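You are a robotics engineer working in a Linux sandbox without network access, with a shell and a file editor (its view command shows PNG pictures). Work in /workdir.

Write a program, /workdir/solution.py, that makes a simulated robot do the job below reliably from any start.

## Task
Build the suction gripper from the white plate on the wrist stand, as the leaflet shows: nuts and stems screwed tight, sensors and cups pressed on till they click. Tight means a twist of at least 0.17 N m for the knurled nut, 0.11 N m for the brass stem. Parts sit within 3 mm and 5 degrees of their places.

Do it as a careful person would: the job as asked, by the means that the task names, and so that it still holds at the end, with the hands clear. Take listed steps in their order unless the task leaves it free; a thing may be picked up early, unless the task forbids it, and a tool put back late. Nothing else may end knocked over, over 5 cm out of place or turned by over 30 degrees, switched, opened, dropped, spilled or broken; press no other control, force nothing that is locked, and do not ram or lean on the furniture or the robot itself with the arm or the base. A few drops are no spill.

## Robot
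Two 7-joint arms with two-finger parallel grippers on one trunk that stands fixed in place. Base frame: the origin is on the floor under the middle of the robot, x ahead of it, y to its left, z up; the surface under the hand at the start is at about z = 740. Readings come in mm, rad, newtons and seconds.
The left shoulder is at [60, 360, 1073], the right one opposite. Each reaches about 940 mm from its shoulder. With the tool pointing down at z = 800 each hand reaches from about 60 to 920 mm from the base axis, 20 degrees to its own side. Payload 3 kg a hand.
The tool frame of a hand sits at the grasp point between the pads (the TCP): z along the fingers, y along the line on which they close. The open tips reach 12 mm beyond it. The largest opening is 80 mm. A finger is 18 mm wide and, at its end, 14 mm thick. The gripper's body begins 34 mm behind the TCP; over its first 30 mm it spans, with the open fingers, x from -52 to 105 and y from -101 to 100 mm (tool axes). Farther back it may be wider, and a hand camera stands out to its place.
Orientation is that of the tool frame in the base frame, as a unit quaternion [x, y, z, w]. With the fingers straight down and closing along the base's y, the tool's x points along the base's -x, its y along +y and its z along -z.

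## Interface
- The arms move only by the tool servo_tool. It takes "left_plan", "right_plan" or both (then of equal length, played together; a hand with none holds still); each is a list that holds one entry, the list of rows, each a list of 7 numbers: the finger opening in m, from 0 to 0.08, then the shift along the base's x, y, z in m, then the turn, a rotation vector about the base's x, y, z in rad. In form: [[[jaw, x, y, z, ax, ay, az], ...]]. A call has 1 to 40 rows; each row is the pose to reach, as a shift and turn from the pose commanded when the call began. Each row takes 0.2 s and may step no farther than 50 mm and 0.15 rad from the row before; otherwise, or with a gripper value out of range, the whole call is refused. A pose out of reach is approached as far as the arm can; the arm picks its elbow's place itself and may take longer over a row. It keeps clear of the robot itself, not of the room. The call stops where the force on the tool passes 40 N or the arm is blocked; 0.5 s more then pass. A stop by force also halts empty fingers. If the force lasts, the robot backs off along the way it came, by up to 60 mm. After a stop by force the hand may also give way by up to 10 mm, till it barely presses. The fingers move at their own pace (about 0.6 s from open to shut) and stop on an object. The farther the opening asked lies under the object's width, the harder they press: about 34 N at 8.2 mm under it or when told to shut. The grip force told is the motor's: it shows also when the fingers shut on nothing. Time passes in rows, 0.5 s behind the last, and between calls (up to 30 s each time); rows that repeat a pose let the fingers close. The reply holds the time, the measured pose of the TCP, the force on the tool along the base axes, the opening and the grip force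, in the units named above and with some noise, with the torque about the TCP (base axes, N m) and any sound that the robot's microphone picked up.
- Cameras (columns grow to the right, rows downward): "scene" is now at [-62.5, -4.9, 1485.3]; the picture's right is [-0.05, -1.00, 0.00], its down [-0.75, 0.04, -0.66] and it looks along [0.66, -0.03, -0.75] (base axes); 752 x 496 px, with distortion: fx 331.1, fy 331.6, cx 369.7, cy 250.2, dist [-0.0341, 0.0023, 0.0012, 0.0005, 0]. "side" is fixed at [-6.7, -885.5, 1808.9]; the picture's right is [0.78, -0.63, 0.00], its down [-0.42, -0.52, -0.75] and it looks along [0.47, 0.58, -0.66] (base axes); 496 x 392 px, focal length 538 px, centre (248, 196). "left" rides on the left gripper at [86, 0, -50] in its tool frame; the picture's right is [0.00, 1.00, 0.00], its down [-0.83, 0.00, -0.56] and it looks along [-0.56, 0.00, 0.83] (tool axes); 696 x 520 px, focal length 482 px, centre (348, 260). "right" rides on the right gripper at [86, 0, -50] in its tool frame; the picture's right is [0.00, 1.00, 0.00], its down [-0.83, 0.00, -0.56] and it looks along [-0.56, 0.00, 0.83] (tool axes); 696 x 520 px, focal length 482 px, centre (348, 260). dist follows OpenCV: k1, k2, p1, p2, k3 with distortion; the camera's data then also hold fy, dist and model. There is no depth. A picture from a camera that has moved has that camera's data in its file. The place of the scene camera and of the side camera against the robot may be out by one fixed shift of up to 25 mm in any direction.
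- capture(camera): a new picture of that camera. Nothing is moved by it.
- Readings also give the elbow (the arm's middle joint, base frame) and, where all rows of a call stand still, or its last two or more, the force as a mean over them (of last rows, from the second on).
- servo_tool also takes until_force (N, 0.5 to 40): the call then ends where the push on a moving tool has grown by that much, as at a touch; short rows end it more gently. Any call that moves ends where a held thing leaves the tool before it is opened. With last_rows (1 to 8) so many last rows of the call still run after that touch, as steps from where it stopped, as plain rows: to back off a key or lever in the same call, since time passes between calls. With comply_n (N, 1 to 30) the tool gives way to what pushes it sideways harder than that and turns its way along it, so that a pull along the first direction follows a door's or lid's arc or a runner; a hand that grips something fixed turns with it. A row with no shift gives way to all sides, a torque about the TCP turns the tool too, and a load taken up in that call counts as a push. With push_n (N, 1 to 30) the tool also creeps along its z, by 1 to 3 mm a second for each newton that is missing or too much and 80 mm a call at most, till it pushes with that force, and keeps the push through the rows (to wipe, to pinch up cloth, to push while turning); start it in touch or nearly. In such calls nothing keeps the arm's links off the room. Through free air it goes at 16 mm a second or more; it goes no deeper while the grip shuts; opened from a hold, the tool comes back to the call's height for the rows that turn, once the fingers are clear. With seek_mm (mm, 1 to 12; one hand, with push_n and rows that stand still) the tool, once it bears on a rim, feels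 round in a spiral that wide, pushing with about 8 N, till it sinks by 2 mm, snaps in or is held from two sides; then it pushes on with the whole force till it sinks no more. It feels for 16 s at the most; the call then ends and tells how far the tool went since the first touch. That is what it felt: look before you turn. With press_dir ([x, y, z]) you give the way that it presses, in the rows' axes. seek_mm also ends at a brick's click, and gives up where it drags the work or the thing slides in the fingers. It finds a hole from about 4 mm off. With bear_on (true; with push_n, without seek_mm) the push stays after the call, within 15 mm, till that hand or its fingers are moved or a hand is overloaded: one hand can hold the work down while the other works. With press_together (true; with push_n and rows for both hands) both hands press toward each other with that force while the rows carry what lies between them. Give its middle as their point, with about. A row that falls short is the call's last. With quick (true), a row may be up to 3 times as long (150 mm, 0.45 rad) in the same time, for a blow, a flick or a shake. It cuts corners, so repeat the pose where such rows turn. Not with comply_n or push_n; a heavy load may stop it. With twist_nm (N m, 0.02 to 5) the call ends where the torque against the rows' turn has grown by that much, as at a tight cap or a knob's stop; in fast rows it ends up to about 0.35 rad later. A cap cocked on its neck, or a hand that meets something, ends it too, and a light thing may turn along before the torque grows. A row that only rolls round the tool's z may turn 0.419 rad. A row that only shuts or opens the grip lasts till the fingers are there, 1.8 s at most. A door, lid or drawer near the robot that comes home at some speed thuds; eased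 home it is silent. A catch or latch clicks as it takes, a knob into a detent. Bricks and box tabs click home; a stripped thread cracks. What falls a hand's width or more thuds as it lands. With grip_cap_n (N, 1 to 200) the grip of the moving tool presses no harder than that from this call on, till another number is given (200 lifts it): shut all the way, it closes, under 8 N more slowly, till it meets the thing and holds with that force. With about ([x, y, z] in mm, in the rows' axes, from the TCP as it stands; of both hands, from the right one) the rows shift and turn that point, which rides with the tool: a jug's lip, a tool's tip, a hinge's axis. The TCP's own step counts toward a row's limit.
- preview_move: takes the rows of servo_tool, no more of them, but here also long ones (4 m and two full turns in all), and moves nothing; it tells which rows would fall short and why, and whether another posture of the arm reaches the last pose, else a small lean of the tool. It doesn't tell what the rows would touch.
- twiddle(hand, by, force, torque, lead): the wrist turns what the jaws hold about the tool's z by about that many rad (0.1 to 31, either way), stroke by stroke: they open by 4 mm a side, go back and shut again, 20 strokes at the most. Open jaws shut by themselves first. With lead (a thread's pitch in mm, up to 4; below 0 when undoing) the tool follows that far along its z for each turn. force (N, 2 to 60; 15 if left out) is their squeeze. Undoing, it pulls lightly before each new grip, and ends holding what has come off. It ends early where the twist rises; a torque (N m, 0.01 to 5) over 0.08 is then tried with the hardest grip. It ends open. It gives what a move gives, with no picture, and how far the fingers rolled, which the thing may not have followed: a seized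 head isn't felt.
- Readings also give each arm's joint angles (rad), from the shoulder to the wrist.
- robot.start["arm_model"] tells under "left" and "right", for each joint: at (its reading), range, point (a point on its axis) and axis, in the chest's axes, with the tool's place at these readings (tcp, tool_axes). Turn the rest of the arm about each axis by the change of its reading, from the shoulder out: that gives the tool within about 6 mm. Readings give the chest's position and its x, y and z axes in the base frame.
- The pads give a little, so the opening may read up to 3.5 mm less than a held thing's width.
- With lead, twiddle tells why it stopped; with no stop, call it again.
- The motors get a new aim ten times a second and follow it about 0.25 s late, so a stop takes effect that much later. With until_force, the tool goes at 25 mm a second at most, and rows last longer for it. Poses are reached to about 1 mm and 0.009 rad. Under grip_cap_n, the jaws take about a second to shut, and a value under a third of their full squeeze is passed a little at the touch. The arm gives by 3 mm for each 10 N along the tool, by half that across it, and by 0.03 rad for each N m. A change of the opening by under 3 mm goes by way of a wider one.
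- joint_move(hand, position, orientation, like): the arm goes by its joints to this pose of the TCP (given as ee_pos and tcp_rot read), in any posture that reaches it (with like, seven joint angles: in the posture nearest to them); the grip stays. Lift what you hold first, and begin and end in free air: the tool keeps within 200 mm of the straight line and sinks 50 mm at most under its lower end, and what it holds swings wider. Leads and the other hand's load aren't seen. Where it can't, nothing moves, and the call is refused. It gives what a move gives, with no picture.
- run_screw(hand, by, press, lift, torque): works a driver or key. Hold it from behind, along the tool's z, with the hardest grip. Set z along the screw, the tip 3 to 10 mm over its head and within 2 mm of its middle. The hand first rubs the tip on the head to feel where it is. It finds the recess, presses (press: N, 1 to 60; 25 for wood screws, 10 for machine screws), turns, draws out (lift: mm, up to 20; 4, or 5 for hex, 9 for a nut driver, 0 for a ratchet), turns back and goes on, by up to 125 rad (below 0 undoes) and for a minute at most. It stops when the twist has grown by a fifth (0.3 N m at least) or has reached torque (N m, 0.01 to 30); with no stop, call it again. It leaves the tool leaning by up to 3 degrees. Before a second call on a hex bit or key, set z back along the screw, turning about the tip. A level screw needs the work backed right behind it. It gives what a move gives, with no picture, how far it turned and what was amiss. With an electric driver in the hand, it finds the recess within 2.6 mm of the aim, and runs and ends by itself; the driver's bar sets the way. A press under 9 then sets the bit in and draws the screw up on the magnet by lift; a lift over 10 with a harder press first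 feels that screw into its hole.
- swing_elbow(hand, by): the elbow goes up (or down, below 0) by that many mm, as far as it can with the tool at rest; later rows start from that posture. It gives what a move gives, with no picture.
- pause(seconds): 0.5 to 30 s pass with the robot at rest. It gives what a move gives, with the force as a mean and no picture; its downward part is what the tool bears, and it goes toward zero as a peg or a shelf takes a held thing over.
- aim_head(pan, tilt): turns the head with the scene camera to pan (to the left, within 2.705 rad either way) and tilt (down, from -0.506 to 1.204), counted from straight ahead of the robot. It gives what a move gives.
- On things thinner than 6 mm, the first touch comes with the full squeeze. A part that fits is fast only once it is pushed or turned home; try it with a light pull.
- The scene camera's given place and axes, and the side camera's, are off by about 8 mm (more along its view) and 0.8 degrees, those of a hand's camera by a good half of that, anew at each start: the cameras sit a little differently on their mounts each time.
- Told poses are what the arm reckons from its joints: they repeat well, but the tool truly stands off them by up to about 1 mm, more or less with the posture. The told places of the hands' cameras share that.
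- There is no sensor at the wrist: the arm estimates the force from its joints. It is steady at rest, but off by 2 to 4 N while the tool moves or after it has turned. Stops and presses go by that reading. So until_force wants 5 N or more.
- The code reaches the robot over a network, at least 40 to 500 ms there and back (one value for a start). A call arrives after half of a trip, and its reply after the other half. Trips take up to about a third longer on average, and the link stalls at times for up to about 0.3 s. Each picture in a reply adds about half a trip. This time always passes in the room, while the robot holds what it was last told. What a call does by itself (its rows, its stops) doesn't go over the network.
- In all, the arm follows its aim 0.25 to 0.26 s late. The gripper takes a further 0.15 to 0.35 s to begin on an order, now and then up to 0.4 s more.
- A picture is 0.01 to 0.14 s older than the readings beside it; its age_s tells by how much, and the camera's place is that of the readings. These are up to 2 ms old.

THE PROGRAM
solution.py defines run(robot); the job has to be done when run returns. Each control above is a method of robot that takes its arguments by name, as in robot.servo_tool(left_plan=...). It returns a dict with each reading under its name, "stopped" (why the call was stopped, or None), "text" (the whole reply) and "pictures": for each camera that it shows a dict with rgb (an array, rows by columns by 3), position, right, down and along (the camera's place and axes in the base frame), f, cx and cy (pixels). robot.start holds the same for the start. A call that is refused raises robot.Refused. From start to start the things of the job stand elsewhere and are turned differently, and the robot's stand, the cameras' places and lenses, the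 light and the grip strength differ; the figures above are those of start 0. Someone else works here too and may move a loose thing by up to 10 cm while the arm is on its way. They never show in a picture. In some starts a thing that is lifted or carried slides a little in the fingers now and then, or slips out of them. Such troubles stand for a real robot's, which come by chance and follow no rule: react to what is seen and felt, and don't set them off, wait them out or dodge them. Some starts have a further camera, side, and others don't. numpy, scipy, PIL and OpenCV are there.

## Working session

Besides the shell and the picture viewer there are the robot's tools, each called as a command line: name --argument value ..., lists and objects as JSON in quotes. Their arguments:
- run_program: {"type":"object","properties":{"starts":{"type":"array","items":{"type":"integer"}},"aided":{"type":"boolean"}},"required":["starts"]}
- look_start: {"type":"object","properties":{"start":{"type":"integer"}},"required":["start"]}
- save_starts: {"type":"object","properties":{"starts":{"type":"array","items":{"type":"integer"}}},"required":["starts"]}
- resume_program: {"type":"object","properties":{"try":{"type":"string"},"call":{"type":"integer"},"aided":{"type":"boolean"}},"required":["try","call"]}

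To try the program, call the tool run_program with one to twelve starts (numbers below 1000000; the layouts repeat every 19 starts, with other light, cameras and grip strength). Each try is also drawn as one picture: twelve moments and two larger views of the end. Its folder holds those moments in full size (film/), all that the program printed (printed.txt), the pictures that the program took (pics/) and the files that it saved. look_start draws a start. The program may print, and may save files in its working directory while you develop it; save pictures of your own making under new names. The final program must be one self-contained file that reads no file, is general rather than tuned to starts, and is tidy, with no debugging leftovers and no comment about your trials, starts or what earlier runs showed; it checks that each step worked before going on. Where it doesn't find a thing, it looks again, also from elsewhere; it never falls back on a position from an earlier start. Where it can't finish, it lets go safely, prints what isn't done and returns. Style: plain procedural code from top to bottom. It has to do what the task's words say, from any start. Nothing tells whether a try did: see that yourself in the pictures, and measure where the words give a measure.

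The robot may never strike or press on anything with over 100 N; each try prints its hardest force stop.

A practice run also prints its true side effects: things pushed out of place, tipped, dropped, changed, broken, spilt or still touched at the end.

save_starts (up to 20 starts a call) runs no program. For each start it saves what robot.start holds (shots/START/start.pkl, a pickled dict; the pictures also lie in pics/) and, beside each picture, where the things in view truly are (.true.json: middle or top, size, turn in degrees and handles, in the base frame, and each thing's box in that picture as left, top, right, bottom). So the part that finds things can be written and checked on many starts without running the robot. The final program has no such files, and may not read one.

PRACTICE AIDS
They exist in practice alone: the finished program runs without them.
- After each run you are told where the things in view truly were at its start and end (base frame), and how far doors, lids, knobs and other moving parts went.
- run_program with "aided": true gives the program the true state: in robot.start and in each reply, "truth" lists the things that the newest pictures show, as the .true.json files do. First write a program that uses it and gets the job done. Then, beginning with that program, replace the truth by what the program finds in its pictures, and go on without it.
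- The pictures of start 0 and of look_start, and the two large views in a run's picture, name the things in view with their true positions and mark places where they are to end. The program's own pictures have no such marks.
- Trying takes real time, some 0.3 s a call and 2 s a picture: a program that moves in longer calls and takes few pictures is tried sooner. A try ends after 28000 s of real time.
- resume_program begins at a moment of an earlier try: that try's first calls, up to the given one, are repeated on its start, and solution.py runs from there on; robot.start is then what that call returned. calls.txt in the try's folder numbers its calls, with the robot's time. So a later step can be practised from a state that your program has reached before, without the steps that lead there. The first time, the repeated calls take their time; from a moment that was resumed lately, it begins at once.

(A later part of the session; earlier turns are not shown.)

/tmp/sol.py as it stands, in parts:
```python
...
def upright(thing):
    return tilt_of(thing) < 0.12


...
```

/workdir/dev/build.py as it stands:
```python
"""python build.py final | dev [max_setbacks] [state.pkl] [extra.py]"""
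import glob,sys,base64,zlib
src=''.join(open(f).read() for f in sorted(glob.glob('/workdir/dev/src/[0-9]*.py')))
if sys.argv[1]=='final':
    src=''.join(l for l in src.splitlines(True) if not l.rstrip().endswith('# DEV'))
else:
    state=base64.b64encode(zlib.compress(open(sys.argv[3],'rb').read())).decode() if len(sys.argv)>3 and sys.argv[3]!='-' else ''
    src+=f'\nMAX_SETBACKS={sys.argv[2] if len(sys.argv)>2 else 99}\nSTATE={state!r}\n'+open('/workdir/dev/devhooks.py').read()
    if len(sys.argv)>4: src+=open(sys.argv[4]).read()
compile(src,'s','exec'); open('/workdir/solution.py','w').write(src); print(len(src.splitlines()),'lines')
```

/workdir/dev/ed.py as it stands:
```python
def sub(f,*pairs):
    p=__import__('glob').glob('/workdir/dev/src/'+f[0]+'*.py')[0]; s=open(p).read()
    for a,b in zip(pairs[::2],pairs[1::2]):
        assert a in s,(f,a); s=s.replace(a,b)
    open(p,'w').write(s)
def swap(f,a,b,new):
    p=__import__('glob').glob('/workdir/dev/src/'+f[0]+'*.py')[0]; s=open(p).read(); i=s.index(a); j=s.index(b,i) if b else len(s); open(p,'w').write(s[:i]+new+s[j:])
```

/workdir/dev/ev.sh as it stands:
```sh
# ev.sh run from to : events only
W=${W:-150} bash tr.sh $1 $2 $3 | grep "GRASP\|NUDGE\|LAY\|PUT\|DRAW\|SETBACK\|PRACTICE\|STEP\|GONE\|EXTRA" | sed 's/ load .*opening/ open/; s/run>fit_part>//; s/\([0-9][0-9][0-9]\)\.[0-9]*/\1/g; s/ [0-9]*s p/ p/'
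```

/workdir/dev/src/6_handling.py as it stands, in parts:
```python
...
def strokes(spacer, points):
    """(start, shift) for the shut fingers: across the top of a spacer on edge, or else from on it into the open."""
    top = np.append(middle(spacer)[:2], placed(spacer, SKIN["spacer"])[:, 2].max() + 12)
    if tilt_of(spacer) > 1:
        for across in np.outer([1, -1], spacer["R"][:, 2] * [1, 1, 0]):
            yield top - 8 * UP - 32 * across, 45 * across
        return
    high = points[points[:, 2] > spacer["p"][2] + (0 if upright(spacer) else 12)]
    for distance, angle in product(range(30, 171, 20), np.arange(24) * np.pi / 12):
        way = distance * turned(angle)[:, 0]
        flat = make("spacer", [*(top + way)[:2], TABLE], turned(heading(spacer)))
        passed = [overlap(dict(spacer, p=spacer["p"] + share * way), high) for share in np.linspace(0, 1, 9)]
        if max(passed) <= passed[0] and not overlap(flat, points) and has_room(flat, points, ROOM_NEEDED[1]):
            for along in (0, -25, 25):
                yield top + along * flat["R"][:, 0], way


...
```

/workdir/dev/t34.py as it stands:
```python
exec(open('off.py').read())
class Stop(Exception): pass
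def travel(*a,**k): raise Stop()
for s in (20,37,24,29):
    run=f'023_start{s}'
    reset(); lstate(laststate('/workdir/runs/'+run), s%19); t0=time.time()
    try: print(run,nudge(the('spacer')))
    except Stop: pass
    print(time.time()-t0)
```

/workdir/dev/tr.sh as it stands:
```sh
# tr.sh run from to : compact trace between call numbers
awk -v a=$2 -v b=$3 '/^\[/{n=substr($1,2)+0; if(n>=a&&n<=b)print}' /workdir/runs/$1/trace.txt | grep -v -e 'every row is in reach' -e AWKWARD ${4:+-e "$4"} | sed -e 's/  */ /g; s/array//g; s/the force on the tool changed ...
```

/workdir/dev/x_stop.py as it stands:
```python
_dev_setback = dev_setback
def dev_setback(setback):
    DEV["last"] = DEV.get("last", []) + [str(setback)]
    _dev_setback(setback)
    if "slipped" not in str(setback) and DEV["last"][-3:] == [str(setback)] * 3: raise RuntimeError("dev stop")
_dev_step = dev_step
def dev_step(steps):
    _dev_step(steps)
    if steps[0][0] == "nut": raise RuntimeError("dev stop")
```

resume_program --try "023_start24" --call 474 --aided true

```text
start 24: the program crashed; ended at 1764 s after 466 calls; force stops 0; side effects: none; picture: runs/031_start24/film.png
truly, at the start (base frame, mm): spacer block middle [496.0, -415.0, 749.0], turned 108.0 degrees; white tool plate middle [538.0, -89.0, 756.0], turned -95.0 degrees; knurled nut middle [620.0, 122.0, 747.0], turned 94.0 degrees; knurled nut middle [513.0, 292.0, 747.0], turned -140.0 degrees; brass stem middle [841.0, 268.0, 757.0], turned 105.0 degrees; brass stem middle [453.0, 79.0, 757.0], turned 152.0 degrees; brass stem middle [441.0, 283.0, 757.0], turned 148.0 degrees; brass stem middle [746.0, 225.0, 757.0], turned 119.0 degrees; part sensor middle [483.0, 207.0, 762.0], turned -89.0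 degrees; part sensor middle [773.0, 43.0, 762.0], turned 80.0 degrees; suction cup middle [419.0, -152.0, 755.0], turned 59.0 degrees; suction cup middle [714.0, -156.0, 755.0], turned 126.0 degrees; suction cup middle [602.0, -322.0, 755.0], turned 12.0 degrees; suction cup middle [746.0, -6.0, 755.0], turned 17.0 degrees; stem holder middle [640.0, 255.0, 748.0], turned -90.0 degrees; plate rest middle [538.0, -89.0, 746.0], turned -95.0 degrees
truly, at the end (base frame, mm): spacer block middle [606.0, 58.0, 749.0], turned -124.0 degrees; white tool plate middle [526.0, -82.0, 756.0], turned -91.0 degrees; knurled nut middle [526.0, 163.0, 747.0], turned 123.0 degrees; knurled nut middle [513.0, 292.0, 747.0], turned -140.0 degrees; brass stem middle [454.0, 144.0, 757.0], turned 99.0 degrees; brass stem middle [453.0, 79.0, 757.0], turned 152.0 degrees; brass stem middle [441.0, 283.0, 757.0], turned 148.0 degrees; brass stem middle [746.0, 225.0, 757.0], turned 119.0 degrees; part sensor middle [483.0, 207.0, 762.0], turned -89.0 degrees; part sensor middle [490.0, 108.0, 762.0], turned 79.0 degrees; suction cup middle [419.0, -152.0, 755.0], turned 59.0 degrees; suction cup middle [436.0, 17.0, 755.0], turned 125.0 degrees; suction cup middle [602.0, -322.0, 755.0], turned 12.0 degrees; suction cup middle [436.0, -234.0, 755.0], turned 17.0 degrees; plate rest middle [531.0, -83.0, 746.0], turned -91.0 degrees
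Setback with the spacer: no spacer can be picked up
Traceback (most recent call last):
  File "solution.py", line 1645, in run
    fit_part(*steps[0])
    ~~~~~~~~^^^^^^^^^^^
  File "solution.py", line 1592, in fit_part
    fetch(hand, kind)
    ~~~~~^^^^^^^^^^^^
  File "solution.py", line 1396, in fetch
    raise Setback(f"no {kind} can be picked up")
<run_path>.Setback: no spacer can be picked up

During handling of the above exception, another exception occurred:

Traceback (most recent call last):
  File "solution.py", line 1712, in run
    try: _run(robot)
         ~~~~^^^^^^^
  File "solution.py", line 1649, in run
    dev_setback(setback)  # DEV
    ~~~~~~~~~~~^^^^^^^^^
  File "solution.py", line 1747, in dev_setback
    _dev_setback(setback)
    ~~~~~~~~~~~~^^^^^^^^^
  File "solution.py", line 1742, in dev_setback
    _dev_setback(setback)
    ~~~~~~~~~~~~^^^^^^^^^
  File "solution.py", line 1742, in dev_setback
    _dev_setback(setback)
    ~~~~~~~~~~~~^^^^^^^^^
  File "solution.py", line 1742, in dev_setback
    _dev_setback(setback)
    ~~~~~~~~~~~~^^^^^^^^^
RecursionError: maximum recursion depth exceeded
```

```bash
cd /workdir/dev; python build.py dev 40 ../runs/023_start29/state470.pkl x_stop.py
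```

```text
1752 lines
```

resume_program --try "023_start29" --call 470 --aided true

```text
start 29: the program crashed; ended at 906 s after 78 calls; force stops 0; side effects: vg nut0 on the floor; vg rest is still touched; picture: runs/032_start29/film.png
truly, at the start (base frame, mm): spacer block middle [518.0, -420.0, 749.0], turned -17.0 degrees; white tool plate middle [607.0, -175.0, 756.0], turned -84.0 degrees; knurled nut middle [477.0, -42.0, 747.0], turned 175.0 degrees; knurled nut middle [737.0, 75.0, 747.0], turned -42.0 degrees; brass stem middle [567.0, 163.0, 757.0], turned 118.0 degrees; brass stem middle [793.0, 21.0, 757.0], turned 48.0 degrees; brass stem middle [785.0, 198.0, 757.0], turned 5.0 degrees; brass stem middle [853.0, 248.0, 757.0], turned -137.0 degrees; part sensor middle [722.0, 356.0, 762.0], turned -130.0 degrees; part sensor middle [800.0, 142.0, 762.0], turned -123.0 degrees; suction cup middle [714.0, -256.0, 755.0], turned -167.0 degrees; suction cup middle [608.0, -533.0, 755.0], turned 103.0 degrees; suction cup middle [828.0, -218.0, 755.0], turned 155.0 degrees; suction cup middle [814.0, -132.0, 755.0], turned -42.0 degrees; stem holder middle [690.0, 205.0, 748.0], turned -90.0 degrees; plate rest middle [607.0, -175.0, 746.0], turned -84.0 degrees
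truly, at the end (base frame, mm): spacer block middle [530.0, -39.0, 749.0], turned -79.0 degrees; white tool plate middle [500.0, -178.0, 756.0], turned -58.0 degrees; knurled nut middle [1061.0, -177.0, 7.0], turned -23.0 degrees; knurled nut middle [508.0, 54.0, 747.0], turned -41.0 degrees; brass stem middle [567.0, 163.0, 757.0], turned 118.0 degrees; brass stem middle [490.0, 198.0, 757.0], turned 47.0 degrees; brass stem middle [785.0, 198.0, 757.0], turned 5.0 degrees; brass stem middle [508.0, 126.0, 757.0], turned -149.0 degrees; part sensor middle [722.0, 356.0, 762.0], turned -130.0 degrees; part sensor middle [800.0, 142.0, 762.0], turned -123.0 degrees; suction cup middle [581.0, 89.0, 755.0], turned -167.0 degrees; suction cup middle [608.0, -533.0, 755.0], turned 103.0 degrees; suction cup middle [482.0, -237.0, 755.0], turned 161.0 degrees; suction cup middle [562.0, 233.0, 755.0], turned -44.0 degrees; plate rest middle [514.0, -168.0, 746.0], turned -59.0 degrees; stem holder middle [690.0, 205.0, 748.0], turned -90.0 degrees
Setback with the spacer: the fingers did not get round the spacer
Traceback (most recent call last):
  File "solution.py", line 1645, in run
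    fit_part(*steps[0])
    ~~~~~~~~^^^^^^^^^^^
  File "solution.py", line 1592, in fit_part
    fetch(hand, kind)
    ~~~~~^^^^^^^^^^^^
  File "solution.py", line 1391, in fetch
    return pick_up(*way)
  File "solution.py", line 1115, in pick_up
    raise Setback(f"the fingers did not get round the {kind}")
<run_path>.Setback: the fingers did not get round the spacer

During handling of the above exception, another exception occurred:

Traceback (most recent call last):
  File "solution.py", line 1712, in run
    try: _run(robot)
         ~~~~^^^^^^^
  File "solution.py", line 1649, in run
    dev_setback(setback)  # DEV
    ~~~~~~~~~~~^^^^^^^^^
  File "solution.py", line 1747, in dev_setback
    _dev_setback(setback)
    ~~~~~~~~~~~~^^^^^^^^^
  File "solution.py", line 1742, in dev_setback
    _dev_setback(setback)
    ~~~~~~~~~~~~^^^^^^^^^
  File "solution.py", line 1742, in dev_setback
    _dev_setback(setback)
    ~~~~~~~~~~~~^^^^^^^^^
  File "solution.py", line 1742, in dev_setback
    _dev_setback(setback)
    ~~~~~~~~~~~~^^^^^^^^^
RecursionError: maximum recursion depth exceeded
```

```bash
cd /workdir/dev; python build.py dev 40 ../runs/023_start34/state582.pkl x_stop.py
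```

```text
1752 lines
```

resume_program --try "023_start34" --call 582 --aided true

```text
start 34: the program crashed; ended at 929 s after 9 calls; force stops 0; side effects: none; picture: runs/033_start34/film.png
truly, at the start (base frame, mm): spacer block middle [749.0, -239.0, 749.0], turned 121.0 degrees; white tool plate middle [604.0, 13.0, 756.0], turned -94.0 degrees; knurled nut middle [793.0, 119.0, 747.0], turned 129.0 degrees; knurled nut middle [730.0, 160.0, 747.0], turned 174.0 degrees; brass stem middle [484.0, 125.0, 757.0], turned -159.0 degrees; brass stem middle [858.0, 432.0, 757.0], turned -139.0 degrees; brass stem middle [566.0, 310.0, 757.0], turned 106.0 degrees; brass stem middle [784.0, 57.0, 757.0], turned -83.0 degrees; part sensor middle [504.0, 47.0, 762.0], turned 107.0 degrees; part sensor middle [879.0, 356.0, 762.0], turned 142.0 degrees; suction cup middle [803.0, -114.0, 755.0], turned 21.0 degrees; suction cup middle [779.0, -442.0, 755.0], turned -147.0 degrees; suction cup middle [468.0, -77.0, 755.0], turned -31.0 degrees; suction cup middle [659.0, -225.0, 755.0], turned -8.0 degrees; stem holder middle [690.0, 305.0, 748.0], turned -90.0 degrees; plate rest middle [604.0, 13.0, 746.0], turned -94.0 degrees
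truly, at the end (base frame, mm): spacer block middle [709.0, -21.0, 838.0], turned 74.0 degrees; white tool plate middle [588.0, 14.0, 756.0], turned -94.0 degrees; knurled nut middle [473.0, -143.0, 747.0], turned 60.0 degrees; knurled nut middle [526.0, 198.0, 747.0], turned 174.0 degrees; brass stem middle [484.0, 125.0, 757.0], turned -159.0 degrees; brass stem middle [472.0, 0.0, 757.0], turned -106.0 degrees; brass stem middle [566.0, 310.0, 757.0], turned 106.0 degrees; brass stem middle [472.0, 234.0, 757.0], turned -82.0 degrees; part sensor middle [504.0, 47.0, 762.0], turned 107.0 degrees; part sensor middle [527.0, 91.0, 762.0], turned 113.0 degrees; suction cup middle [515.0, 268.0, 755.0], turned 71.0 degrees; suction cup middle [779.0, -442.0, 755.0], turned -147.0 degrees; suction cup middle [468.0, -77.0, 755.0], turned -31.0 degrees; suction cup middle [507.0, -197.0, 755.0], turned -33.0 degrees; plate rest middle [604.0, 13.0, 746.0], turned -94.0 degrees; leaflet middle [967.0, 116.0, 873.0], turned -84.0 degrees
Setback with the spacer: no loose spacer is to be seen
Traceback (most recent call last):
  File "solution.py", line 1645, in run
    fit_part(*steps[0])
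    ~~~~~~~~^^^^^^^^^^^
  File "solution.py", line 1592, in fit_part
    fetch(hand, kind)
    ~~~~~^^^^^^^^^^^^
  File "solution.py", line 1385, in fetch
    raise Setback(f"no loose {kind} is to be seen")
<run_path>.Setback: no loose spacer is to be seen

During handling of the above exception, another exception occurred:

Traceback (most recent call last):
  File "solution.py", line 1712, in run
    try: _run(robot)
         ~~~~^^^^^^^
  File "solution.py", line 1649, in run
    dev_setback(setback)  # DEV
    ~~~~~~~~~~~^^^^^^^^^
  File "solution.py", line 1747, in dev_setback
    _dev_setback(setback)
    ~~~~~~~~~~~~^^^^^^^^^
  File "solution.py", line 1742, in dev_setback
    _dev_setback(setback)
    ~~~~~~~~~~~~^^^^^^^^^
  File "solution.py", line 1742, in dev_setback
    _dev_setback(setback)
    ~~~~~~~~~~~~^^^^^^^^^
  File "solution.py", line 1742, in dev_setback
    _dev_setback(setback)
    ~~~~~~~~~~~~^^^^^^^^^
RecursionError: maximum recursion depth exceeded
```

```bash
cd /workdir/dev; sed -i '1,5d' x_stop.py; cat x_stop.py; W=200 bash ev.sh 031_start24 0 9999 | head -8;  W=230 bash tr.sh 031_start24 474 486 | grep -v lies;  W=230 bash tr.sh 031_start24 509 520 | grep -v lies; echo; W=230 bash tr.sh 032_start29 470 482 | grep -v lies
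```

```text
_dev_step = dev_step
def dev_step(steps):
    _dev_step(steps)
    if steps[0][0] == "nut": raise RuntimeError("dev stop")
[474 p128] STEP ('spacer', 0) cpu 1
[481 p130] NUDGE left spacer(585,-13.7,750 y89.7 t27 s0.87) [589 -13.97 790 -0.62 0.] [644 81.3 790 -0.62 0.]
[513 p142] NUDGE left spacer(584,-10.5,751 y89.1 t30 s0.85) [588 -10.52 790 -0.61 0.] [633 67.42 790 -0.61 0.]
[546 p154] NUDGE left spacer(583,-7.2,750 y88.1 t28 s0.86) [587 -7.22 790 -0.61 0.] [632 70.72 790 -0.61 0.]
[579 p166] NUDGE left spacer(583,-2.7,749 y85.6 t27 s0.87) [587 -2.91 788 -0.6 0.] [632 75.03 788 -0.6 0.]
[612 p178] NUDGE left spacer(583,-0.9,749 y86.1 t27 s0.87) [587 -1.08 788 -0.6 0.] [632 76.86 788 -0.6 0.]
[645 p190] NUDGE left spacer(583,2.0,749 y86.7 t26 s0.88) [587 1.89 788 -0.6 0.] [632 79.83 788 -0.6 0.]
[678 p202] NUDGE left spacer(584,3.2,749 y87.1 t25 s0.89) [588 3.13 787 -0.59 0.] [651 66.77 787 -0.59 0.]
[474 770s p128] STEP ('spacer', 0) cpu 1
[476 775s p128] R 14 [379.8 -559.7 1040.2] off [0.2 -0.3 -0.2] 0.003 F [-0.8 -0.9 -0.5] Tz 0.0 open 69.5 0.0 q [-2.4 1.2 2.1 -1. 0.3] 
[477 780s p128] UNWOUND right [-0.56 0.1 0. 1.89 -0. 1.16 -0.56] [-1.15 -0.58 0.57 2.63 0.35 1.04 -0.84] 
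[478 784s p128] R 18 [660.9 -9.4 954.5] off [-0.42 -0.07 0.5] 0.003 F [1. -3. 3.] Tz 0.22 open 69.5 0.1 q [-0.2 0.8 0.9 -0.7 -0.7] 
[480 786s p129] R 5 [660.3 -49.7 894.8] off [0.22 0.23 0.2] 0.003 F [-0.7 -3.7 2.3] Tz 0.31 open 69.5 0.1 q [-0.2 0.8 0.9 -0.7 -0.7] 
[481 786s p130] SEAT spacer(660.0,-49.5,790.0 y90.0 t0 s0.00) 0.63
[481 786s p130] NUDGE left spacer(585.3,-13.7,750.9 y89.7 t27 s0.87) [589.32 -13.97 790.14 -0.62 0.] [644.32 81.3 790.14 -0.62 0.]
[482 791s p130] R 19 [379.1 -560.1 1040.2] off [0.9 0.1 -0.2] 0.004 F [0.3 1.1 0.] Tz 0.05 open 69.5 0.1 q [-1.2 -0.6 0.6 0.4 -0.9] 
[483 796s p130] L 21 [588.9 -14.1 820.3] off [0.42 0.13 -0.16] 0.004 F [0.5 1.4 -0.5] Tz -0.15 open 0.0 30.3 q [0. 0.8 0.7 -0.7 0.4] 
[484 798s p130] L 7 {'until_force': 8} [589.5 -14.1 790.4] off [-0.18 0.13 -0.26] 0.004 F [-2.2 -0.7 0.] Tz 0.03 open 0.0 30.6 q [0.1 0.8 0.6 -0.7 0.4] 
[485 801s p130] L 10 {'push_n': 8, 'press_dir': [0, 0, -1]} [589.7 -14.2 787.9] off [-0.33 0.19 2.32] 0.003 F [-2.4 1.6 7.9] Tz -0.06 open 0.0 30.3 q [0.1 0.8 0.6 -0.7 0.4] 
[486 806s p130] L 23 {'push_n': 8, 'press_dir': [0, 0, -1]} [643.5 78.6 752.5] off [1.2 2.46 35.4] 0.004 F [-4.7 -6.2 9.] Tz 0.11 open 0.0 30.2 q [-0.1 0.9 0.5 -0.7 0.2] 
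[510 843s p140] R 5 [595. -149.7 1100.6] off [0. -0.3 -0.57] 0.003 F [-0.5 -0.2 -0.6] Tz -0.03 open 79.6 0.0 q [-0.7 0.5 1.3 -0.3 0.6] 
[512 845s p141] R 5 [444.8 -150. 1100.2] off [0.2 0. 0.] 0.002 F [-0.4 0.4 0.] Tz 0.13 open 79.6 0.0 q [-1.5 0.5 2.1 -0.3 0.8] 
[513 845s p142] SURVEY stand(660.5,-49.5,740.0 y90.0 t0 s0.88) leaflet(920.0,-71.4,740.0 y92.2 t0 s0.82) rest(538.1,-89.1,740.0 y84.9 t0 s0.00) plate(530.9,-88.0,752.0 y85.4 t0 s0.82) holder(641.1,255.6,740.0 y90.1 t0 s0.88) space
[513 845s p142] NUDGE left spacer(584.3,-10.5,751.1 y89.1 t30 s0.85) [588.75 -10.52 790.37 -0.61 0.] [633.75 67.42 790.37 -0.61 0.]
[514 858s p142] R 14 [380. -560.5 1040.3] off [0. 0.5 -0.3] 0.004 F [-0.3 0.2 0.9] Tz -0.02 open 79.6 0.0 q [-2.4 1.3 2.1 -1. 0.3] 
[515 864s p142] L 21 [589.3 -10.4 820.5] off [-0.55 -0.12 -0.13] 0.003 F [-1.5 1. -0.4] Tz 0.1 open 0.0 30.4 q [0.1 0.7 0.5 -0.5 0.3] 
[516 866s p142] L 7 {'until_force': 8} [588.6 -10. 790.7] off [0.15 -0.52 -0.33] 0.003 F [-0.1 -1.3 0.5] Tz -0.11 open 0.0 30.7 q [0.1 0.8 0.5 -0.6 0.3] 
[517 868s p142] L 10 {'push_n': 8, 'press_dir': [0, 0, -1]} [589. -10.7 787.4] off [-0.3 0.34 3.07] 0.003 F [-1.2 1. 6.6] Tz -0.12 open 0.0 30.6 q [0.1 0.8 0.5 -0.6 0.3] 
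[518 873s p142] L 19 {'push_n': 8, 'press_dir': [0, 0, -1]} [634.3 67.9 754.5] off [-0.3 -0.66 32.9] 0.001 F [0.4 0.7 0.6] Tz -0.06 open 0.0 30.5 q [0. 0.9 0.5 -0.6 0.2] 
[519 874s p142] L 1 [634.3 67.7 753.5] off [0. 0.2 1.] 0.0 F [0.9 0.4 -0.1] Tz -0.07 open 7.9 0.0 q [0. 0.9 0.5 -0.6 0.2] 
[520 877s p142] L 3 {'until_force': 30} [633.8 67.6 808.7] off [0.41 0.3 0.5] 0.001 F [-0.2 0.2 0.] Tz -0.14 open 7.9 0.0 q [-0. 0.7 0.5 -0.5 0.2] 

[470 745s p126] STEP ('spacer', 0) cpu 1
[471 749s p126] L 14 [379.4 560.4 1039.7] off [0.6 -0.4 0.3] 0.008 F [-2. -1.3 -1.1] Tz -0.09 open 79.8 0.2 q [-0.5 -0.5 -0. -0. -0.5] 
[473 754s p126] R 18 [711. -60.1 955.] off [-0.78 0.04 0.] 0.003 F [1.5 -1.1 1.5] Tz -0.21 open 70.0 0.1 q [0.6 0.6 -0.3 0.2 -1.2] 
[475 756s p127] R 5 [710.6 -100.3 895.] off [-0.19 0.24 0.] 0.003 F [1. -2.2 1.3] Tz -0.02 open 70.0 0.0 q [0.6 0.7 -0.3 0.2 -1.3] 
[476 756s p128] SEAT spacer(709.9,-99.3,790.0 y90.1 t0 s0.00) 0.63
[476 756s p128] NUDGE left spacer(615.1,-109.9,758.9 y107.1 t23 s0.82) [618.5 -109.57 798.97 -0.7 0.] [488.5 -109.57 798.97 -0.7 0.]
[477 762s p128] R 19 [379.8 -559.7 1040.3] off [0.2 -0.3 -0.3] 0.004 F [-1.6 0.6 -0.6] Tz 0.17 open 70.0 0.1 q [0.1 -0.6 -0.6 -0.4 -0.2] 
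[478 767s p128] L 23 [619.1 -109.9 829.2] off [-0.6 0.33 -0.23] 0.004 F [-0.9 0.8 -0.7] Tz -0.25 open 0.0 31.7 q [0.3 0.9 0.5 -0.5 0.3] 
[479 770s p128] L 8 {'until_force': 8} [618.4 -109.5 798.8] off [0.1 -0.07 0.17] 0.004 F [0. -0.5 0.1] Tz 0.34 open 0.0 31.1 q [0.3 1. 0.5 -0.5 0.3] 
[480 772s p128] L 10 {'push_n': 8, 'press_dir': [0, 0, -1]} [618. -110.5 790.6] off [0.47 0.95 8.32] 0.004 F [-3.1 0.7 8.] Tz 0.11 open 0.0 31.9 q [0.3 1. 0.5 -0.5 0.3] 
[481 778s p128] L 27 {'push_n': 8, 'press_dir': [0, 0, -1]} [491.4 -110.1 790.4] off [-3.4 -0.4 0.2] 0.006 F [5.6 -2. 7.9] Tz -0.01 open 0.0 31.6 q [0.4 0.8 0.5 -0.5 0.5] ['heard: thud']
[482 780s p128] L 1 [491.2 -109.9 790.7] off [0.2 -0.2 -0.3] 0.002 F [0.9 -0.3 -0.3] Tz 0.03 open 8.1 0.0 q [0.4 0.8 0.5 -0.5 0.5] 
```

```bash
cd /workdir/dev; cat > /tmp/e.py <<'E'
from ed import *
sub('6','''    high = points[points[:, 2] > spacer["p"][2] + (0 if upright(spacer) else 12)]
''','','share * way), high)','share * way), points)')
E
PYTHONPATH=. python /tmp/e.py; python t34.py; python build.py dev 40 ../runs/023_start34/state582.pkl x_stop.py
```

```text
NUDGE left spacer(763.9,-18.9,740.7 y95.0 t0 s0.88) [763.9  -18.87 770.73  -0.24   0.15] [735.43  87.38 770.73  -0.24   0.15]
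3.1579291820526123
NUDGE left spacer(772.4,-4.9,739.7 y92.3 t0 s0.85) [772.38  -4.95 769.74  -0.22   0.15] [737.38  55.67 769.74  -0.22   0.15]
1.5141379833221436
023_start24 False
0.3466365337371826
023_start29 False
0.30492734909057617
1746 lines
```

resume_program --try "023_start34" --call 582 --aided true

```text
start 34: the program ran to its end; ended at 1056 s after 105 calls; force stops 0; side effects: none; picture: runs/034_start34/film.png
truly, at the start (base frame, mm): spacer block middle [749.0, -239.0, 749.0], turned 121.0 degrees; white tool plate middle [604.0, 13.0, 756.0], turned -94.0 degrees; knurled nut middle [793.0, 119.0, 747.0], turned 129.0 degrees; knurled nut middle [730.0, 160.0, 747.0], turned 174.0 degrees; brass stem middle [484.0, 125.0, 757.0], turned -159.0 degrees; brass stem middle [858.0, 432.0, 757.0], turned -139.0 degrees; brass stem middle [566.0, 310.0, 757.0], turned 106.0 degrees; brass stem middle [784.0, 57.0, 757.0], turned -83.0 degrees; part sensor middle [504.0, 47.0, 762.0], turned 107.0 degrees; part sensor middle [879.0, 356.0, 762.0], turned 142.0 degrees; suction cup middle [803.0, -114.0, 755.0], turned 21.0 degrees; suction cup middle [779.0, -442.0, 755.0], turned -147.0 degrees; suction cup middle [468.0, -77.0, 755.0], turned -31.0 degrees; suction cup middle [659.0, -225.0, 755.0], turned -8.0 degrees; stem holder middle [690.0, 305.0, 748.0], turned -90.0 degrees; plate rest middle [604.0, 13.0, 746.0], turned -94.0 degrees
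truly, at the end (base frame, mm): spacer block middle [710.0, 1.0, 799.0], turned 90.0 degrees; white tool plate middle [710.0, 0.0, 812.0], turned -90.0 degrees; knurled nut middle [473.0, -143.0, 747.0], turned 60.0 degrees; knurled nut middle [526.0, 198.0, 747.0], turned 174.0 degrees; brass stem middle [484.0, 125.0, 757.0], turned -159.0 degrees; brass stem middle [472.0, 0.0, 757.0], turned -106.0 degrees; brass stem middle [566.0, 310.0, 757.0], turned 106.0 degrees; brass stem middle [472.0, 234.0, 757.0], turned -82.0 degrees; part sensor middle [504.0, 47.0, 762.0], turned 107.0 degrees; part sensor middle [527.0, 91.0, 762.0], turned 113.0 degrees; suction cup middle [515.0, 268.0, 755.0], turned 71.0 degrees; suction cup middle [779.0, -442.0, 755.0], turned -147.0 degrees; suction cup middle [468.0, -77.0, 755.0], turned -31.0 degrees; suction cup middle [507.0, -197.0, 755.0], turned -33.0 degrees; plate rest middle [604.0, 13.0, 746.0], turned -94.0 degrees; leaflet middle [967.0, 116.0, 873.0], turned -84.0 degrees
Setback with the spacer: no loose spacer is to be seen
time 1055.5 calls 687 pictures 191 setbacks 1
```

```bash
cd /workdir/dev; python build.py dev 40
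```

```text
1742 lines
```

run_program --starts '[110,111,112,113,114,115,116,117,118,119,120,121]' --aided false

```text
start 110: the simulator could not run this start; take another

start 111: the simulator could not run this start; take another

start 112: the simulator could not run this start; take another

start 113: the program ran to its end; ended at 1570 s after 831 calls; force stops 0; side effects: none; picture: runs/035_start113/film.png
truly, at the start (base frame, mm): spacer block middle [428.0, -280.0, 749.0], turned 108.0 degrees; white tool plate middle [520.0, -50.0, 756.0], turned -90.0 degrees; knurled nut middle [709.0, 76.0, 747.0], turned -54.0 degrees; knurled nut middle [585.0, 65.0, 747.0], turned 16.0 degrees; brass stem middle [482.0, 316.0, 757.0], turned 43.0 degrees; brass stem middle [669.0, 133.0, 757.0], turned 142.0 degrees; brass stem middle [533.0, 217.0, 757.0], turned -172.0 degrees; brass stem middle [596.0, -86.0, 757.0], turned -131.0 degrees; part sensor middle [447.0, 77.0, 762.0], turned -129.0 degrees; part sensor middle [850.0, 286.0, 762.0], turned 177.0 degrees; suction cup middle [639.0, -226.0, 755.0], turned -107.0 degrees; suction cup middle [713.0, -183.0, 755.0], turned -49.0 degrees; suction cup middle [631.0, -350.0, 755.0], turned 71.0 degrees; suction cup middle [492.0, -400.0, 755.0], turned -131.0 degrees; stem holder middle [640.0, 255.0, 748.0], turned -90.0 degrees; plate rest middle [520.0, -50.0, 746.0], turned -90.0 degrees
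truly, at the end (base frame, mm): spacer block middle [660.0, -50.0, 799.0], turned 90.0 degrees; white tool plate middle [660.0, -50.0, 812.0], turned -90.0 degrees; knurled nut middle [660.0, -24.0, 823.0], turned -34.0 degrees; knurled nut middle [660.0, -76.0, 823.0], turned 102.0 degrees; brass stem middle [661.0, 115.0, 826.0], turned -30.0 degrees; brass stem middle [661.0, 35.0, 826.0], turned 150.0 degrees; brass stem middle [660.0, -135.0, 826.0], turned -90.0 degrees; brass stem middle [660.0, -215.0, 826.0], turned -30.0 degrees; part sensor middle [661.0, 75.0, 828.0], turned 170.0 degrees; part sensor middle [660.0, -175.0, 828.0], turned -107.0 degrees; suction cup middle [661.0, 35.0, 847.0], turned -78.0 degrees; suction cup middle [660.0, -215.0, 847.0], turned 12.0 degrees; suction cup middle [661.0, 115.0, 847.0], turned 41.0 degrees; suction cup middle [660.0, -135.0, 847.0], turned -41.0 degrees
Setback with the spacer: the nut is no longer where it was
The suction gripper is built.
time 1570.3 calls 831 pictures 158 setbacks 1

start 114: the program did not end by itself; ended at 65 s after 40 calls; force stops 0; side effects: none; picture: runs/035_start114/film.png
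truly, at the start (base frame, mm): spacer block middle [708.0, -378.0, 749.0], turned -37.0 degrees; white tool plate middle [520.0, -100.0, 756.0], turned -90.0 degrees; knurled nut middle [554.0, 322.0, 747.0], turned 35.0 degrees; knurled nut middle [431.0, -103.0, 747.0], turned 70.0 degrees; brass stem middle [588.0, 63.0, 757.0], turned 93.0 degrees; brass stem middle [731.0, 90.0, 757.0], turned -7.0 degrees; brass stem middle [443.0, 230.0, 757.0], turned 15.0 degrees; brass stem middle [769.0, -49.0, 757.0], turned -20.0 degrees; part sensor middle [750.0, -91.0, 762.0], turned -29.0 degrees; part sensor middle [734.0, 355.0, 762.0], turned -154.0 degrees; suction cup middle [644.0, -272.0, 755.0], turned -127.0 degrees; suction cup middle [514.0, -337.0, 755.0], turned 83.0 degrees; suction cup middle [754.0, -200.0, 755.0], turned -4.0 degrees; suction cup middle [796.0, -465.0, 755.0], turned -170.0 degrees; plate rest middle [520.0, -100.0, 746.0], turned -90.0 degrees; stem holder middle [640.0, 205.0, 748.0], turned -90.0 degrees
truly, at the end (base frame, mm): spacer block middle [708.0, -378.0, 749.0], turned -37.0 degrees; white tool plate middle [520.0, -100.0, 756.0], turned -90.0 degrees; knurled nut middle [554.0, 322.0, 747.0], turned 35.0 degrees; knurled nut middle [431.0, -103.0, 747.0], turned 70.0 degrees; brass stem middle [588.0, 63.0, 757.0], turned 93.0 degrees; brass stem middle [731.0, 90.0, 757.0], turned -7.0 degrees; brass stem middle [443.0, 230.0, 757.0], turned 15.0 degrees; brass stem middle [769.0, -49.0, 757.0], turned -20.0 degrees; part sensor middle [750.0, -91.0, 762.0], turned -29.0 degrees; part sensor middle [734.0, 355.0, 762.0], turned -154.0 degrees; suction cup middle [644.0, -272.0, 755.0], turned -127.0 degrees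; suction cup middle [514.0, -337.0, 755.0], turned 83.0 degrees; suction cup middle [754.0, -200.0, 755.0], turned -4.0 degrees; suction cup middle [796.0, -465.0, 755.0], turned -170.0 degrees; plate rest middle [520.0, -100.0, 746.0], turned -90.0 degrees; stem holder middle [640.0, 205.0, 748.0], turned -90.0 degrees

start 115: the program ran to its end; ended at 2520 s after 1193 calls; force stops 0; side effects: none; picture: runs/035_start115/film.png
truly, at the start (base frame, mm): spacer block middle [547.0, -376.0, 749.0], turned 38.0 degrees; white tool plate middle [535.0, -11.0, 756.0], turned -92.0 degrees; knurled nut middle [538.0, 268.0, 747.0], turned -14.0 degrees; knurled nut middle [426.0, -14.0, 747.0], turned 38.0 degrees; brass stem middle [439.0, 214.0, 757.0], turned 124.0 degrees; brass stem middle [762.0, -86.0, 757.0], turned 149.0 degrees; brass stem middle [628.0, 69.0, 757.0], turned -129.0 degrees; brass stem middle [534.0, 228.0, 757.0], turned -172.0 degrees; part sensor middle [773.0, 207.0, 762.0], turned 68.0 degrees; part sensor middle [736.0, 86.0, 762.0], turned 129.0 degrees; suction cup middle [747.0, -305.0, 755.0], turned -69.0 degrees; suction cup middle [751.0, -159.0, 755.0], turned 49.0 degrees; suction cup middle [439.0, -266.0, 755.0], turned 171.0 degrees; suction cup middle [768.0, -432.0, 755.0], turned 79.0 degrees; stem holder middle [640.0, 255.0, 748.0], turned -90.0 degrees; plate rest middle [535.0, -11.0, 746.0], turned -92.0 degrees
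truly, at the end (base frame, mm): spacer block middle [660.0, -50.0, 799.0], turned 90.0 degrees; white tool plate middle [660.0, -50.0, 812.0], turned -90.0 degrees; knurled nut middle [660.0, -24.0, 823.0], turned -168.0 degrees; knurled nut middle [660.0, -76.0, 823.0], turned 26.0 degrees; brass stem middle [661.0, -215.0, 826.0], turned 150.0 degrees; brass stem middle [661.0, -135.0, 826.0], turned -150.0 degrees; brass stem middle [660.0, 35.0, 826.0], turned 90.0 degrees; brass stem middle [660.0, 115.0, 826.0], turned 92.0 degrees; part sensor middle [660.0, 75.0, 828.0], turned 8.0 degrees; part sensor middle [661.0, -175.0, 828.0], turned -125.0 degrees; suction cup middle [660.0, 35.0, 847.0], turned 36.0 degrees; suction cup middle [660.0, 115.0, 847.0], turned -26.0 degrees; suction cup middle [661.0, -215.0, 847.0], turned -155.0 degrees; suction cup middle [661.0, -135.0, 847.0], turned 169.0 degrees
Setback with the nut: the nut has slipped out of the fingers
Setback with the nut: the nut does not go in
Setback with the nut: the nut is no longer where it was
Setback with the sensor: the sensor has slipped out of the fingers
Setback with the cup: the cup has slipped out of the fingers
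The suction gripper is built.
time 2519.5 calls 1193 pictures 269 setbacks 5

start 116: the program ran to its end; ended at 1932 s after 1004 calls; force stops 0; side effects: none; picture: runs/035_start116/film.png
truly, at the start (base frame, mm): spacer block middle [749.0, -255.0, 749.0], turned -171.0 degrees; white tool plate middle [541.0, -219.0, 756.0], turned -93.0 degrees; knurled nut middle [476.0, 172.0, 747.0], turned -9.0 degrees; knurled nut middle [686.0, 6.0, 747.0], turned -52.0 degrees; brass stem middle [783.0, -131.0, 757.0], turned 68.0 degrees; brass stem middle [414.0, -116.0, 757.0], turned -109.0 degrees; brass stem middle [519.0, 282.0, 757.0], turned 43.0 degrees; brass stem middle [550.0, 40.0, 757.0], turned -38.0 degrees; part sensor middle [796.0, 267.0, 762.0], turned -100.0 degrees; part sensor middle [737.0, 107.0, 762.0], turned 51.0 degrees; suction cup middle [668.0, -440.0, 755.0], turned -94.0 degrees; suction cup middle [736.0, -519.0, 755.0], turned 1.0 degrees; suction cup middle [630.0, -286.0, 755.0], turned 36.0 degrees; suction cup middle [583.0, -533.0, 755.0], turned -9.0 degrees; plate rest middle [541.0, -219.0, 746.0], turned -93.0 degrees; stem holder middle [640.0, 155.0, 748.0], turned -90.0 degrees
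truly, at the end (base frame, mm): spacer block middle [660.0, -150.0, 799.0], turned -90.0 degrees; white tool plate middle [660.0, -149.0, 812.0], turned -90.0 degrees; knurled nut middle [660.0, -124.0, 823.0], turned 22.0 degrees; knurled nut middle [660.0, -176.0, 823.0], turned -40.0 degrees; brass stem middle [660.0, -64.0, 826.0], turned 150.0 degrees; brass stem middle [660.0, -234.0, 826.0], turned -30.0 degrees; brass stem middle [659.0, 16.0, 826.0], turned -90.0 degrees; brass stem middle [660.0, -314.0, 826.0], turned 30.0 degrees; part sensor middle [660.0, -24.0, 828.0], turned 170.0 degrees; part sensor middle [660.0, -274.0, 828.0], turned 146.0 degrees; suction cup middle [659.0, 16.0, 847.0], turned 12.0 degrees; suction cup middle [660.0, -314.0, 847.0], turned 106.0 degrees; suction cup middle [660.0, -64.0, 847.0], turned 159.0 degrees; suction cup middle [660.0, -234.0, 847.0], turned 96.0 degrees
Setback with the stem: the stem has slipped out of the fingers
Setback with the stem: the stem has slipped out of the fingers
Setback with the cup: the cup has slid in the fingers
Setback with the cup: the cup has slid in the fingers
The suction gripper is built.
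time 1931.8 calls 1004 pictures 228 setbacks 4

start 117: the program ran to its end; ended at 1440 s after 745 calls; force stops 0; side effects: none; picture: runs/035_start117/film.png
truly, at the start (base frame, mm): spacer block middle [672.0, -232.0, 749.0], turned 38.0 degrees; white tool plate middle [539.0, 37.0, 756.0], turned -95.0 degrees; knurled nut middle [465.0, 311.0, 747.0], turned 112.0 degrees; knurled nut middle [668.0, 235.0, 747.0], turned 51.0 degrees; brass stem middle [483.0, 421.0, 757.0], turned -59.0 degrees; brass stem middle [632.0, 170.0, 757.0], turned -126.0 degrees; brass stem middle [827.0, 336.0, 757.0], turned 158.0 degrees; brass stem middle [545.0, 295.0, 757.0], turned 167.0 degrees; part sensor middle [747.0, 181.0, 762.0], turned 96.0 degrees; part sensor middle [497.0, 255.0, 762.0], turned -100.0 degrees; suction cup middle [773.0, 93.0, 755.0], turned -163.0 degrees; suction cup middle [425.0, -41.0, 755.0], turned -28.0 degrees; suction cup middle [803.0, -303.0, 755.0], turned 88.0 degrees; suction cup middle [728.0, -107.0, 755.0], turned 112.0 degrees; stem holder middle [640.0, 355.0, 748.0], turned -90.0 degrees; plate rest middle [539.0, 37.0, 746.0], turned -95.0 degrees
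truly, at the end (base frame, mm): spacer block middle [661.0, 50.0, 799.0], turned 90.0 degrees; white tool plate middle [660.0, 50.0, 812.0], turned -90.0 degrees; knurled nut middle [660.0, 76.0, 823.0], turned 16.0 degrees; knurled nut middle [660.0, 24.0, 823.0], turned 76.0 degrees; brass stem middle [660.0, -35.0, 826.0], turned -150.0 degrees; brass stem middle [660.0, -115.0, 826.0], turned -30.0 degrees; brass stem middle [659.0, 215.0, 826.0], turned 89.0 degrees; brass stem middle [660.0, 135.0, 826.0], turned 91.0 degrees; part sensor middle [660.0, 175.0, 828.0], turned -173.0 degrees; part sensor middle [660.0, -75.0, 828.0], turned -70.0 degrees; suction cup middle [660.0, 135.0, 847.0], turned 138.0 degrees; suction cup middle [660.0, -35.0, 847.0], turned 18.0 degrees; suction cup middle [659.0, 215.0, 847.0], turned -2.0 degrees; suction cup middle [660.0, -115.0, 847.0], turned -173.0 degrees; stem holder middle [640.0, 355.0, 748.0], turned -90.0 degrees
The suction gripper is built.
time 1440.4 calls 745 pictures 136 setbacks 0

start 118: the simulator could not run this start; take another

start 119: the program ran to its end; ended at 1594 s after 759 calls; force stops 0; side effects: none; picture: runs/035_start119/film.png
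truly, at the start (base frame, mm): spacer block middle [496.0, -415.0, 749.0], turned 108.0 degrees; white tool plate middle [538.0, -89.0, 756.0], turned -95.0 degrees; knurled nut middle [620.0, 122.0, 747.0], turned 94.0 degrees; knurled nut middle [513.0, 292.0, 747.0], turned -140.0 degrees; brass stem middle [841.0, 268.0, 757.0], turned 105.0 degrees; brass stem middle [453.0, 79.0, 757.0], turned 152.0 degrees; brass stem middle [441.0, 283.0, 757.0], turned 148.0 degrees; brass stem middle [746.0, 225.0, 757.0], turned 119.0 degrees; part sensor middle [483.0, 207.0, 762.0], turned -89.0 degrees; part sensor middle [773.0, 43.0, 762.0], turned 80.0 degrees; suction cup middle [419.0, -152.0, 755.0], turned 59.0 degrees; suction cup middle [714.0, -156.0, 755.0], turned 126.0 degrees; suction cup middle [602.0, -322.0, 755.0], turned 12.0 degrees; suction cup middle [746.0, -6.0, 755.0], turned 17.0 degrees; stem holder middle [640.0, 255.0, 748.0], turned -90.0 degrees; plate rest middle [538.0, -89.0, 746.0], turned -95.0 degrees
truly, at the end (base frame, mm): spacer block middle [660.0, -50.0, 799.0], turned -90.0 degrees; white tool plate middle [660.0, -50.0, 812.0], turned -90.0 degrees; knurled nut middle [660.0, -76.0, 823.0], turned -164.0 degrees; knurled nut middle [660.0, -24.0, 823.0], turned 91.0 degrees; brass stem middle [660.0, -215.0, 826.0], turned 91.0 degrees; brass stem middle [660.0, -135.0, 826.0], turned -150.0 degrees; brass stem middle [660.0, 35.0, 826.0], turned 150.0 degrees; brass stem middle [661.0, 115.0, 826.0], turned 30.0 degrees; part sensor middle [661.0, 75.0, 828.0], turned -166.0 degrees; part sensor middle [660.0, -175.0, 828.0], turned 125.0 degrees; suction cup middle [660.0, -135.0, 847.0], turned 104.0 degrees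; suction cup middle [660.0, -215.0, 847.0], turned 170.0 degrees; suction cup middle [661.0, 115.0, 847.0], turned -51.0 degrees; suction cup middle [660.0, 35.0, 847.0], turned 93.0 degrees
The suction gripper is built.
time 1593.8 calls 759 pictures 139 setbacks 0

start 120: the program ran to its end; ended at 1970 s after 898 calls; force stops 0; side effects: none; picture: runs/035_start120/film.png
truly, at the start (base frame, mm): spacer block middle [472.0, -256.0, 749.0], turned 37.0 degrees; white tool plate middle [546.0, 60.0, 756.0], turned -81.0 degrees; knurled nut middle [427.0, 305.0, 747.0], turned 46.0 degrees; knurled nut middle [664.0, 158.0, 747.0], turned -54.0 degrees; brass stem middle [534.0, 335.0, 757.0], turned 11.0 degrees; brass stem middle [452.0, 41.0, 757.0], turned -132.0 degrees; brass stem middle [730.0, 337.0, 757.0], turned 88.0 degrees; brass stem middle [725.0, 167.0, 757.0], turned 30.0 degrees; part sensor middle [633.0, 212.0, 762.0], turned -68.0 degrees; part sensor middle [704.0, 239.0, 762.0], turned 28.0 degrees; suction cup middle [788.0, 89.0, 755.0], turned -161.0 degrees; suction cup middle [686.0, -146.0, 755.0], turned 148.0 degrees; suction cup middle [608.0, -296.0, 755.0], turned 14.0 degrees; suction cup middle [447.0, -150.0, 755.0], turned 160.0 degrees; stem holder middle [640.0, 355.0, 748.0], turned -90.0 degrees; plate rest middle [546.0, 60.0, 746.0], turned -81.0 degrees
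truly, at the end (base frame, mm): spacer block middle [660.0, 50.0, 799.0], turned 90.0 degrees; white tool plate middle [660.0, 51.0, 812.0], turned -91.0 degrees; knurled nut middle [660.0, 76.0, 823.0], turned 24.0 degrees; knurled nut middle [660.0, 24.0, 823.0], turned 7.0 degrees; brass stem middle [661.0, 136.0, 826.0], turned -29.0 degrees; brass stem middle [659.0, -114.0, 826.0], turned -90.0 degrees; brass stem middle [662.0, 216.0, 826.0], turned -31.0 degrees; brass stem middle [660.0, -34.0, 826.0], turned 89.0 degrees; part sensor middle [659.0, -74.0, 828.0], turned -25.0 degrees; part sensor middle [661.0, 176.0, 828.0], turned -18.0 degrees; suction cup middle [659.0, -114.0, 847.0], turned -88.0 degrees; suction cup middle [661.0, 136.0, 847.0], turned -166.0 degrees; suction cup middle [662.0, 216.0, 847.0], turned -32.0 degrees; suction cup middle [660.0, -34.0, 847.0], turned -140.0 degrees; stem holder middle [640.0, 355.0, 748.0], turned -90.0 degrees
Setback with the spacer: the nut has slipped out of the fingers
Setback with the nut: the nut has slipped out of the fingers
The suction gripper is built.
time 1969.7 calls 898 pictures 181 setbacks 2

start 121: the program ran to its end; ended at 1525 s after 822 calls; force stops 0; side effects: none; picture: runs/035_start121/film.png
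truly, at the start (base frame, mm): spacer block middle [653.0, -466.0, 749.0], turned -36.0 degrees; white tool plate middle [547.0, -161.0, 756.0], turned -89.0 degrees; knurled nut middle [650.0, 9.0, 747.0], turned -146.0 degrees; knurled nut middle [468.0, 72.0, 747.0], turned -10.0 degrees; brass stem middle [789.0, 113.0, 757.0], turned -156.0 degrees; brass stem middle [710.0, -32.0, 767.0], turned 90.0 degrees; brass stem middle [818.0, 19.0, 757.0], turned -90.0 degrees; brass stem middle [795.0, -157.0, 757.0], turned 107.0 degrees; part sensor middle [588.0, 258.0, 762.0], turned 147.0 degrees; part sensor middle [713.0, 47.0, 762.0], turned -39.0 degrees; suction cup middle [719.0, -345.0, 755.0], turned -102.0 degrees; suction cup middle [643.0, -308.0, 755.0], turned -86.0 degrees; suction cup middle [696.0, -234.0, 755.0], turned 106.0 degrees; suction cup middle [632.0, -212.0, 755.0], turned -153.0 degrees; plate rest middle [547.0, -161.0, 746.0], turned -89.0 degrees; stem holder middle [690.0, 205.0, 748.0], turned -90.0 degrees
truly, at the end (base frame, mm): spacer block middle [710.0, -100.0, 799.0], turned 90.0 degrees; white tool plate middle [710.0, -99.0, 812.0], turned -90.0 degrees; knurled nut middle [710.0, -74.0, 823.0], turned -77.0 degrees; knurled nut middle [710.0, -126.0, 823.0], turned 21.0 degrees; brass stem middle [710.0, 66.0, 826.0], turned -135.0 degrees; brass stem middle [710.0, -14.0, 826.0], turned -150.0 degrees; brass stem middle [711.0, -264.0, 826.0], turned -30.0 degrees; brass stem middle [710.0, -184.0, 826.0], turned -150.0 degrees; part sensor middle [710.0, 26.0, 828.0], turned 74.0 degrees; part sensor middle [711.0, -224.0, 828.0], turned 7.0 degrees; suction cup middle [711.0, -264.0, 847.0], turned -26.0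 degrees; suction cup middle [710.0, 66.0, 847.0], turned -160.0 degrees; suction cup middle [710.0, -184.0, 847.0], turned -163.0 degrees; suction cup middle [710.0, -14.0, 847.0], turned -153.0 degrees
The suction gripper is built.
time 1525.0 calls 822 pictures 145 setbacks 0
```

```bash
cd /workdir/runs; df -h /workdir /tmp | cat; free -m; du -sh /workdir/runs; ls -la --time-style=full-iso 035_start114 | cut -c24-; cat 035_start114/printed.txt; tail -5 035_start114/calls.txt | cut -c1-200; tail -4 035_start114/trace.txt | cut -c1-250; ls -d 035*; ls -la --time-style=full-iso 035_start113/{v001.pkl,trace.txt}
```

```text
Filesystem      Size  Used Avail Use% Mounted on
/dev/vda        252G   15G   67G  18% /
/dev/vda        252G   15G   67G  18% /
               total        used        free      shared  buff/cache   available
Mem:            3984         422        2989          13         828        3562
Swap:              0           0           0
13G	/workdir/runs

ent    4096 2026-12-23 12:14:22.767870724 +0000 .
ent    4096 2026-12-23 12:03:41.131843661 +0000 ..
ent     770 1970-01-01 00:00:00.000000000 +0000 calls.txt
ent    4096 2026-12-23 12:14:22.371870707 +0000 film
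ent 1314817 1970-01-01 00:00:00.000000000 +0000 film.png
ent    4096 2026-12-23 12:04:28.126948796 +0000 pics
ent       0 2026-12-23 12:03:03.395606491 +0000 printed.txt
ent   86833 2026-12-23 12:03:02.889404039 +0000 solution.py
ent    3193 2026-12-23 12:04:26.475845573 +0000 trace.txt
ent  394312 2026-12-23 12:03:11.173975355 +0000 v001.pkl
ent  386857 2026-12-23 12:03:14.547786228 +0000 v002.pkl
ent  379519 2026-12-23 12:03:17.405683012 +0000 v003.pkl
ent  417714 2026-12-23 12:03:22.101684911 +0000 v004.pkl
ent  413971 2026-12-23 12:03:25.174998249 +0000 v005.pkl
ent  394228 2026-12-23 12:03:28.268692612 +0000 v006.pkl
ent  426503 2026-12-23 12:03:35.142861389 +0000 v007.pkl
ent  439729 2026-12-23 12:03:37.806528734 +0000 v008.pkl
ent  454236 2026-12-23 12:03:41.254610640 +0000 v009.pkl
ent  508261 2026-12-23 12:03:44.528686372 +0000 v010.pkl
ent  481813 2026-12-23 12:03:47.489327449 +0000 v011.pkl
ent  438543 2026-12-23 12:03:51.961625398 +0000 v012.pkl
ent  470456 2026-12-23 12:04:01.149848050 +0000 v013.pkl
ent  453785 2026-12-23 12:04:06.029469910 +0000 v014.pkl
ent  449797 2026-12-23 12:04:10.784482291 +0000 v015.pkl
ent  462946 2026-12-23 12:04:14.869149093 +0000 v016.pkl
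ent  437681 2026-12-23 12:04:23.976627277 +0000 v017.pkl
ent  420906 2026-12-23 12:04:28.243786069 +0000 v018.pkl
36 57.8 s servo_tool
37 57.8 s capture
38 61.5 s servo_tool
39 61.5 s capture
40 65.2 s servo_tool
[34 48s p16] MOUNT right [-1.47 -1.95  1.94] [0.27 0.19 0.07] 0.28108382947968175
[35 53s p16] send right 22 {} [ 379.2 -560.6 1039.9] off [0.8 0.6 0.1] 0.003 F [0.5 0.  0.7] Tz -0.1 open 80.0 0.1 q [-0.5 -0.5 -0.1 -0.1 -0.5] 
[36 58s p16] send left 19 {} [520.7 -42.6 931.8] off [-0.54  0.32  0.2 ] 0.007 F [-3.4  1.   1.2] Tz -0.13 open 80.0 0.0 q [ 0.8  0.4 -0.1  0.1 -0. ] 
[38 62s p17] send left 15 {} [519.8 -42.3 901.6] off [0.36 0.02 0.4 ] 0.005 F [ 3.3  3.5 -0.5] Tz -0.12 open 80.0 0.0 q [ 1.   0.4 -0.3  0.2  1.4] 
035_start110
035_start111
035_start112
035_start113
035_start114
035_start115
035_start116
035_start117
035_start118
035_start119
035_start120
035_start121
-rw-r--r-- 1 agent agent 123024 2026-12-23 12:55:39.319975181 +0000 035_start113/trace.txt
-rw-r--r-- 1 agent agent 498814 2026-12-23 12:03:49.329294246 +0000 035_start113/v001.pkl
```

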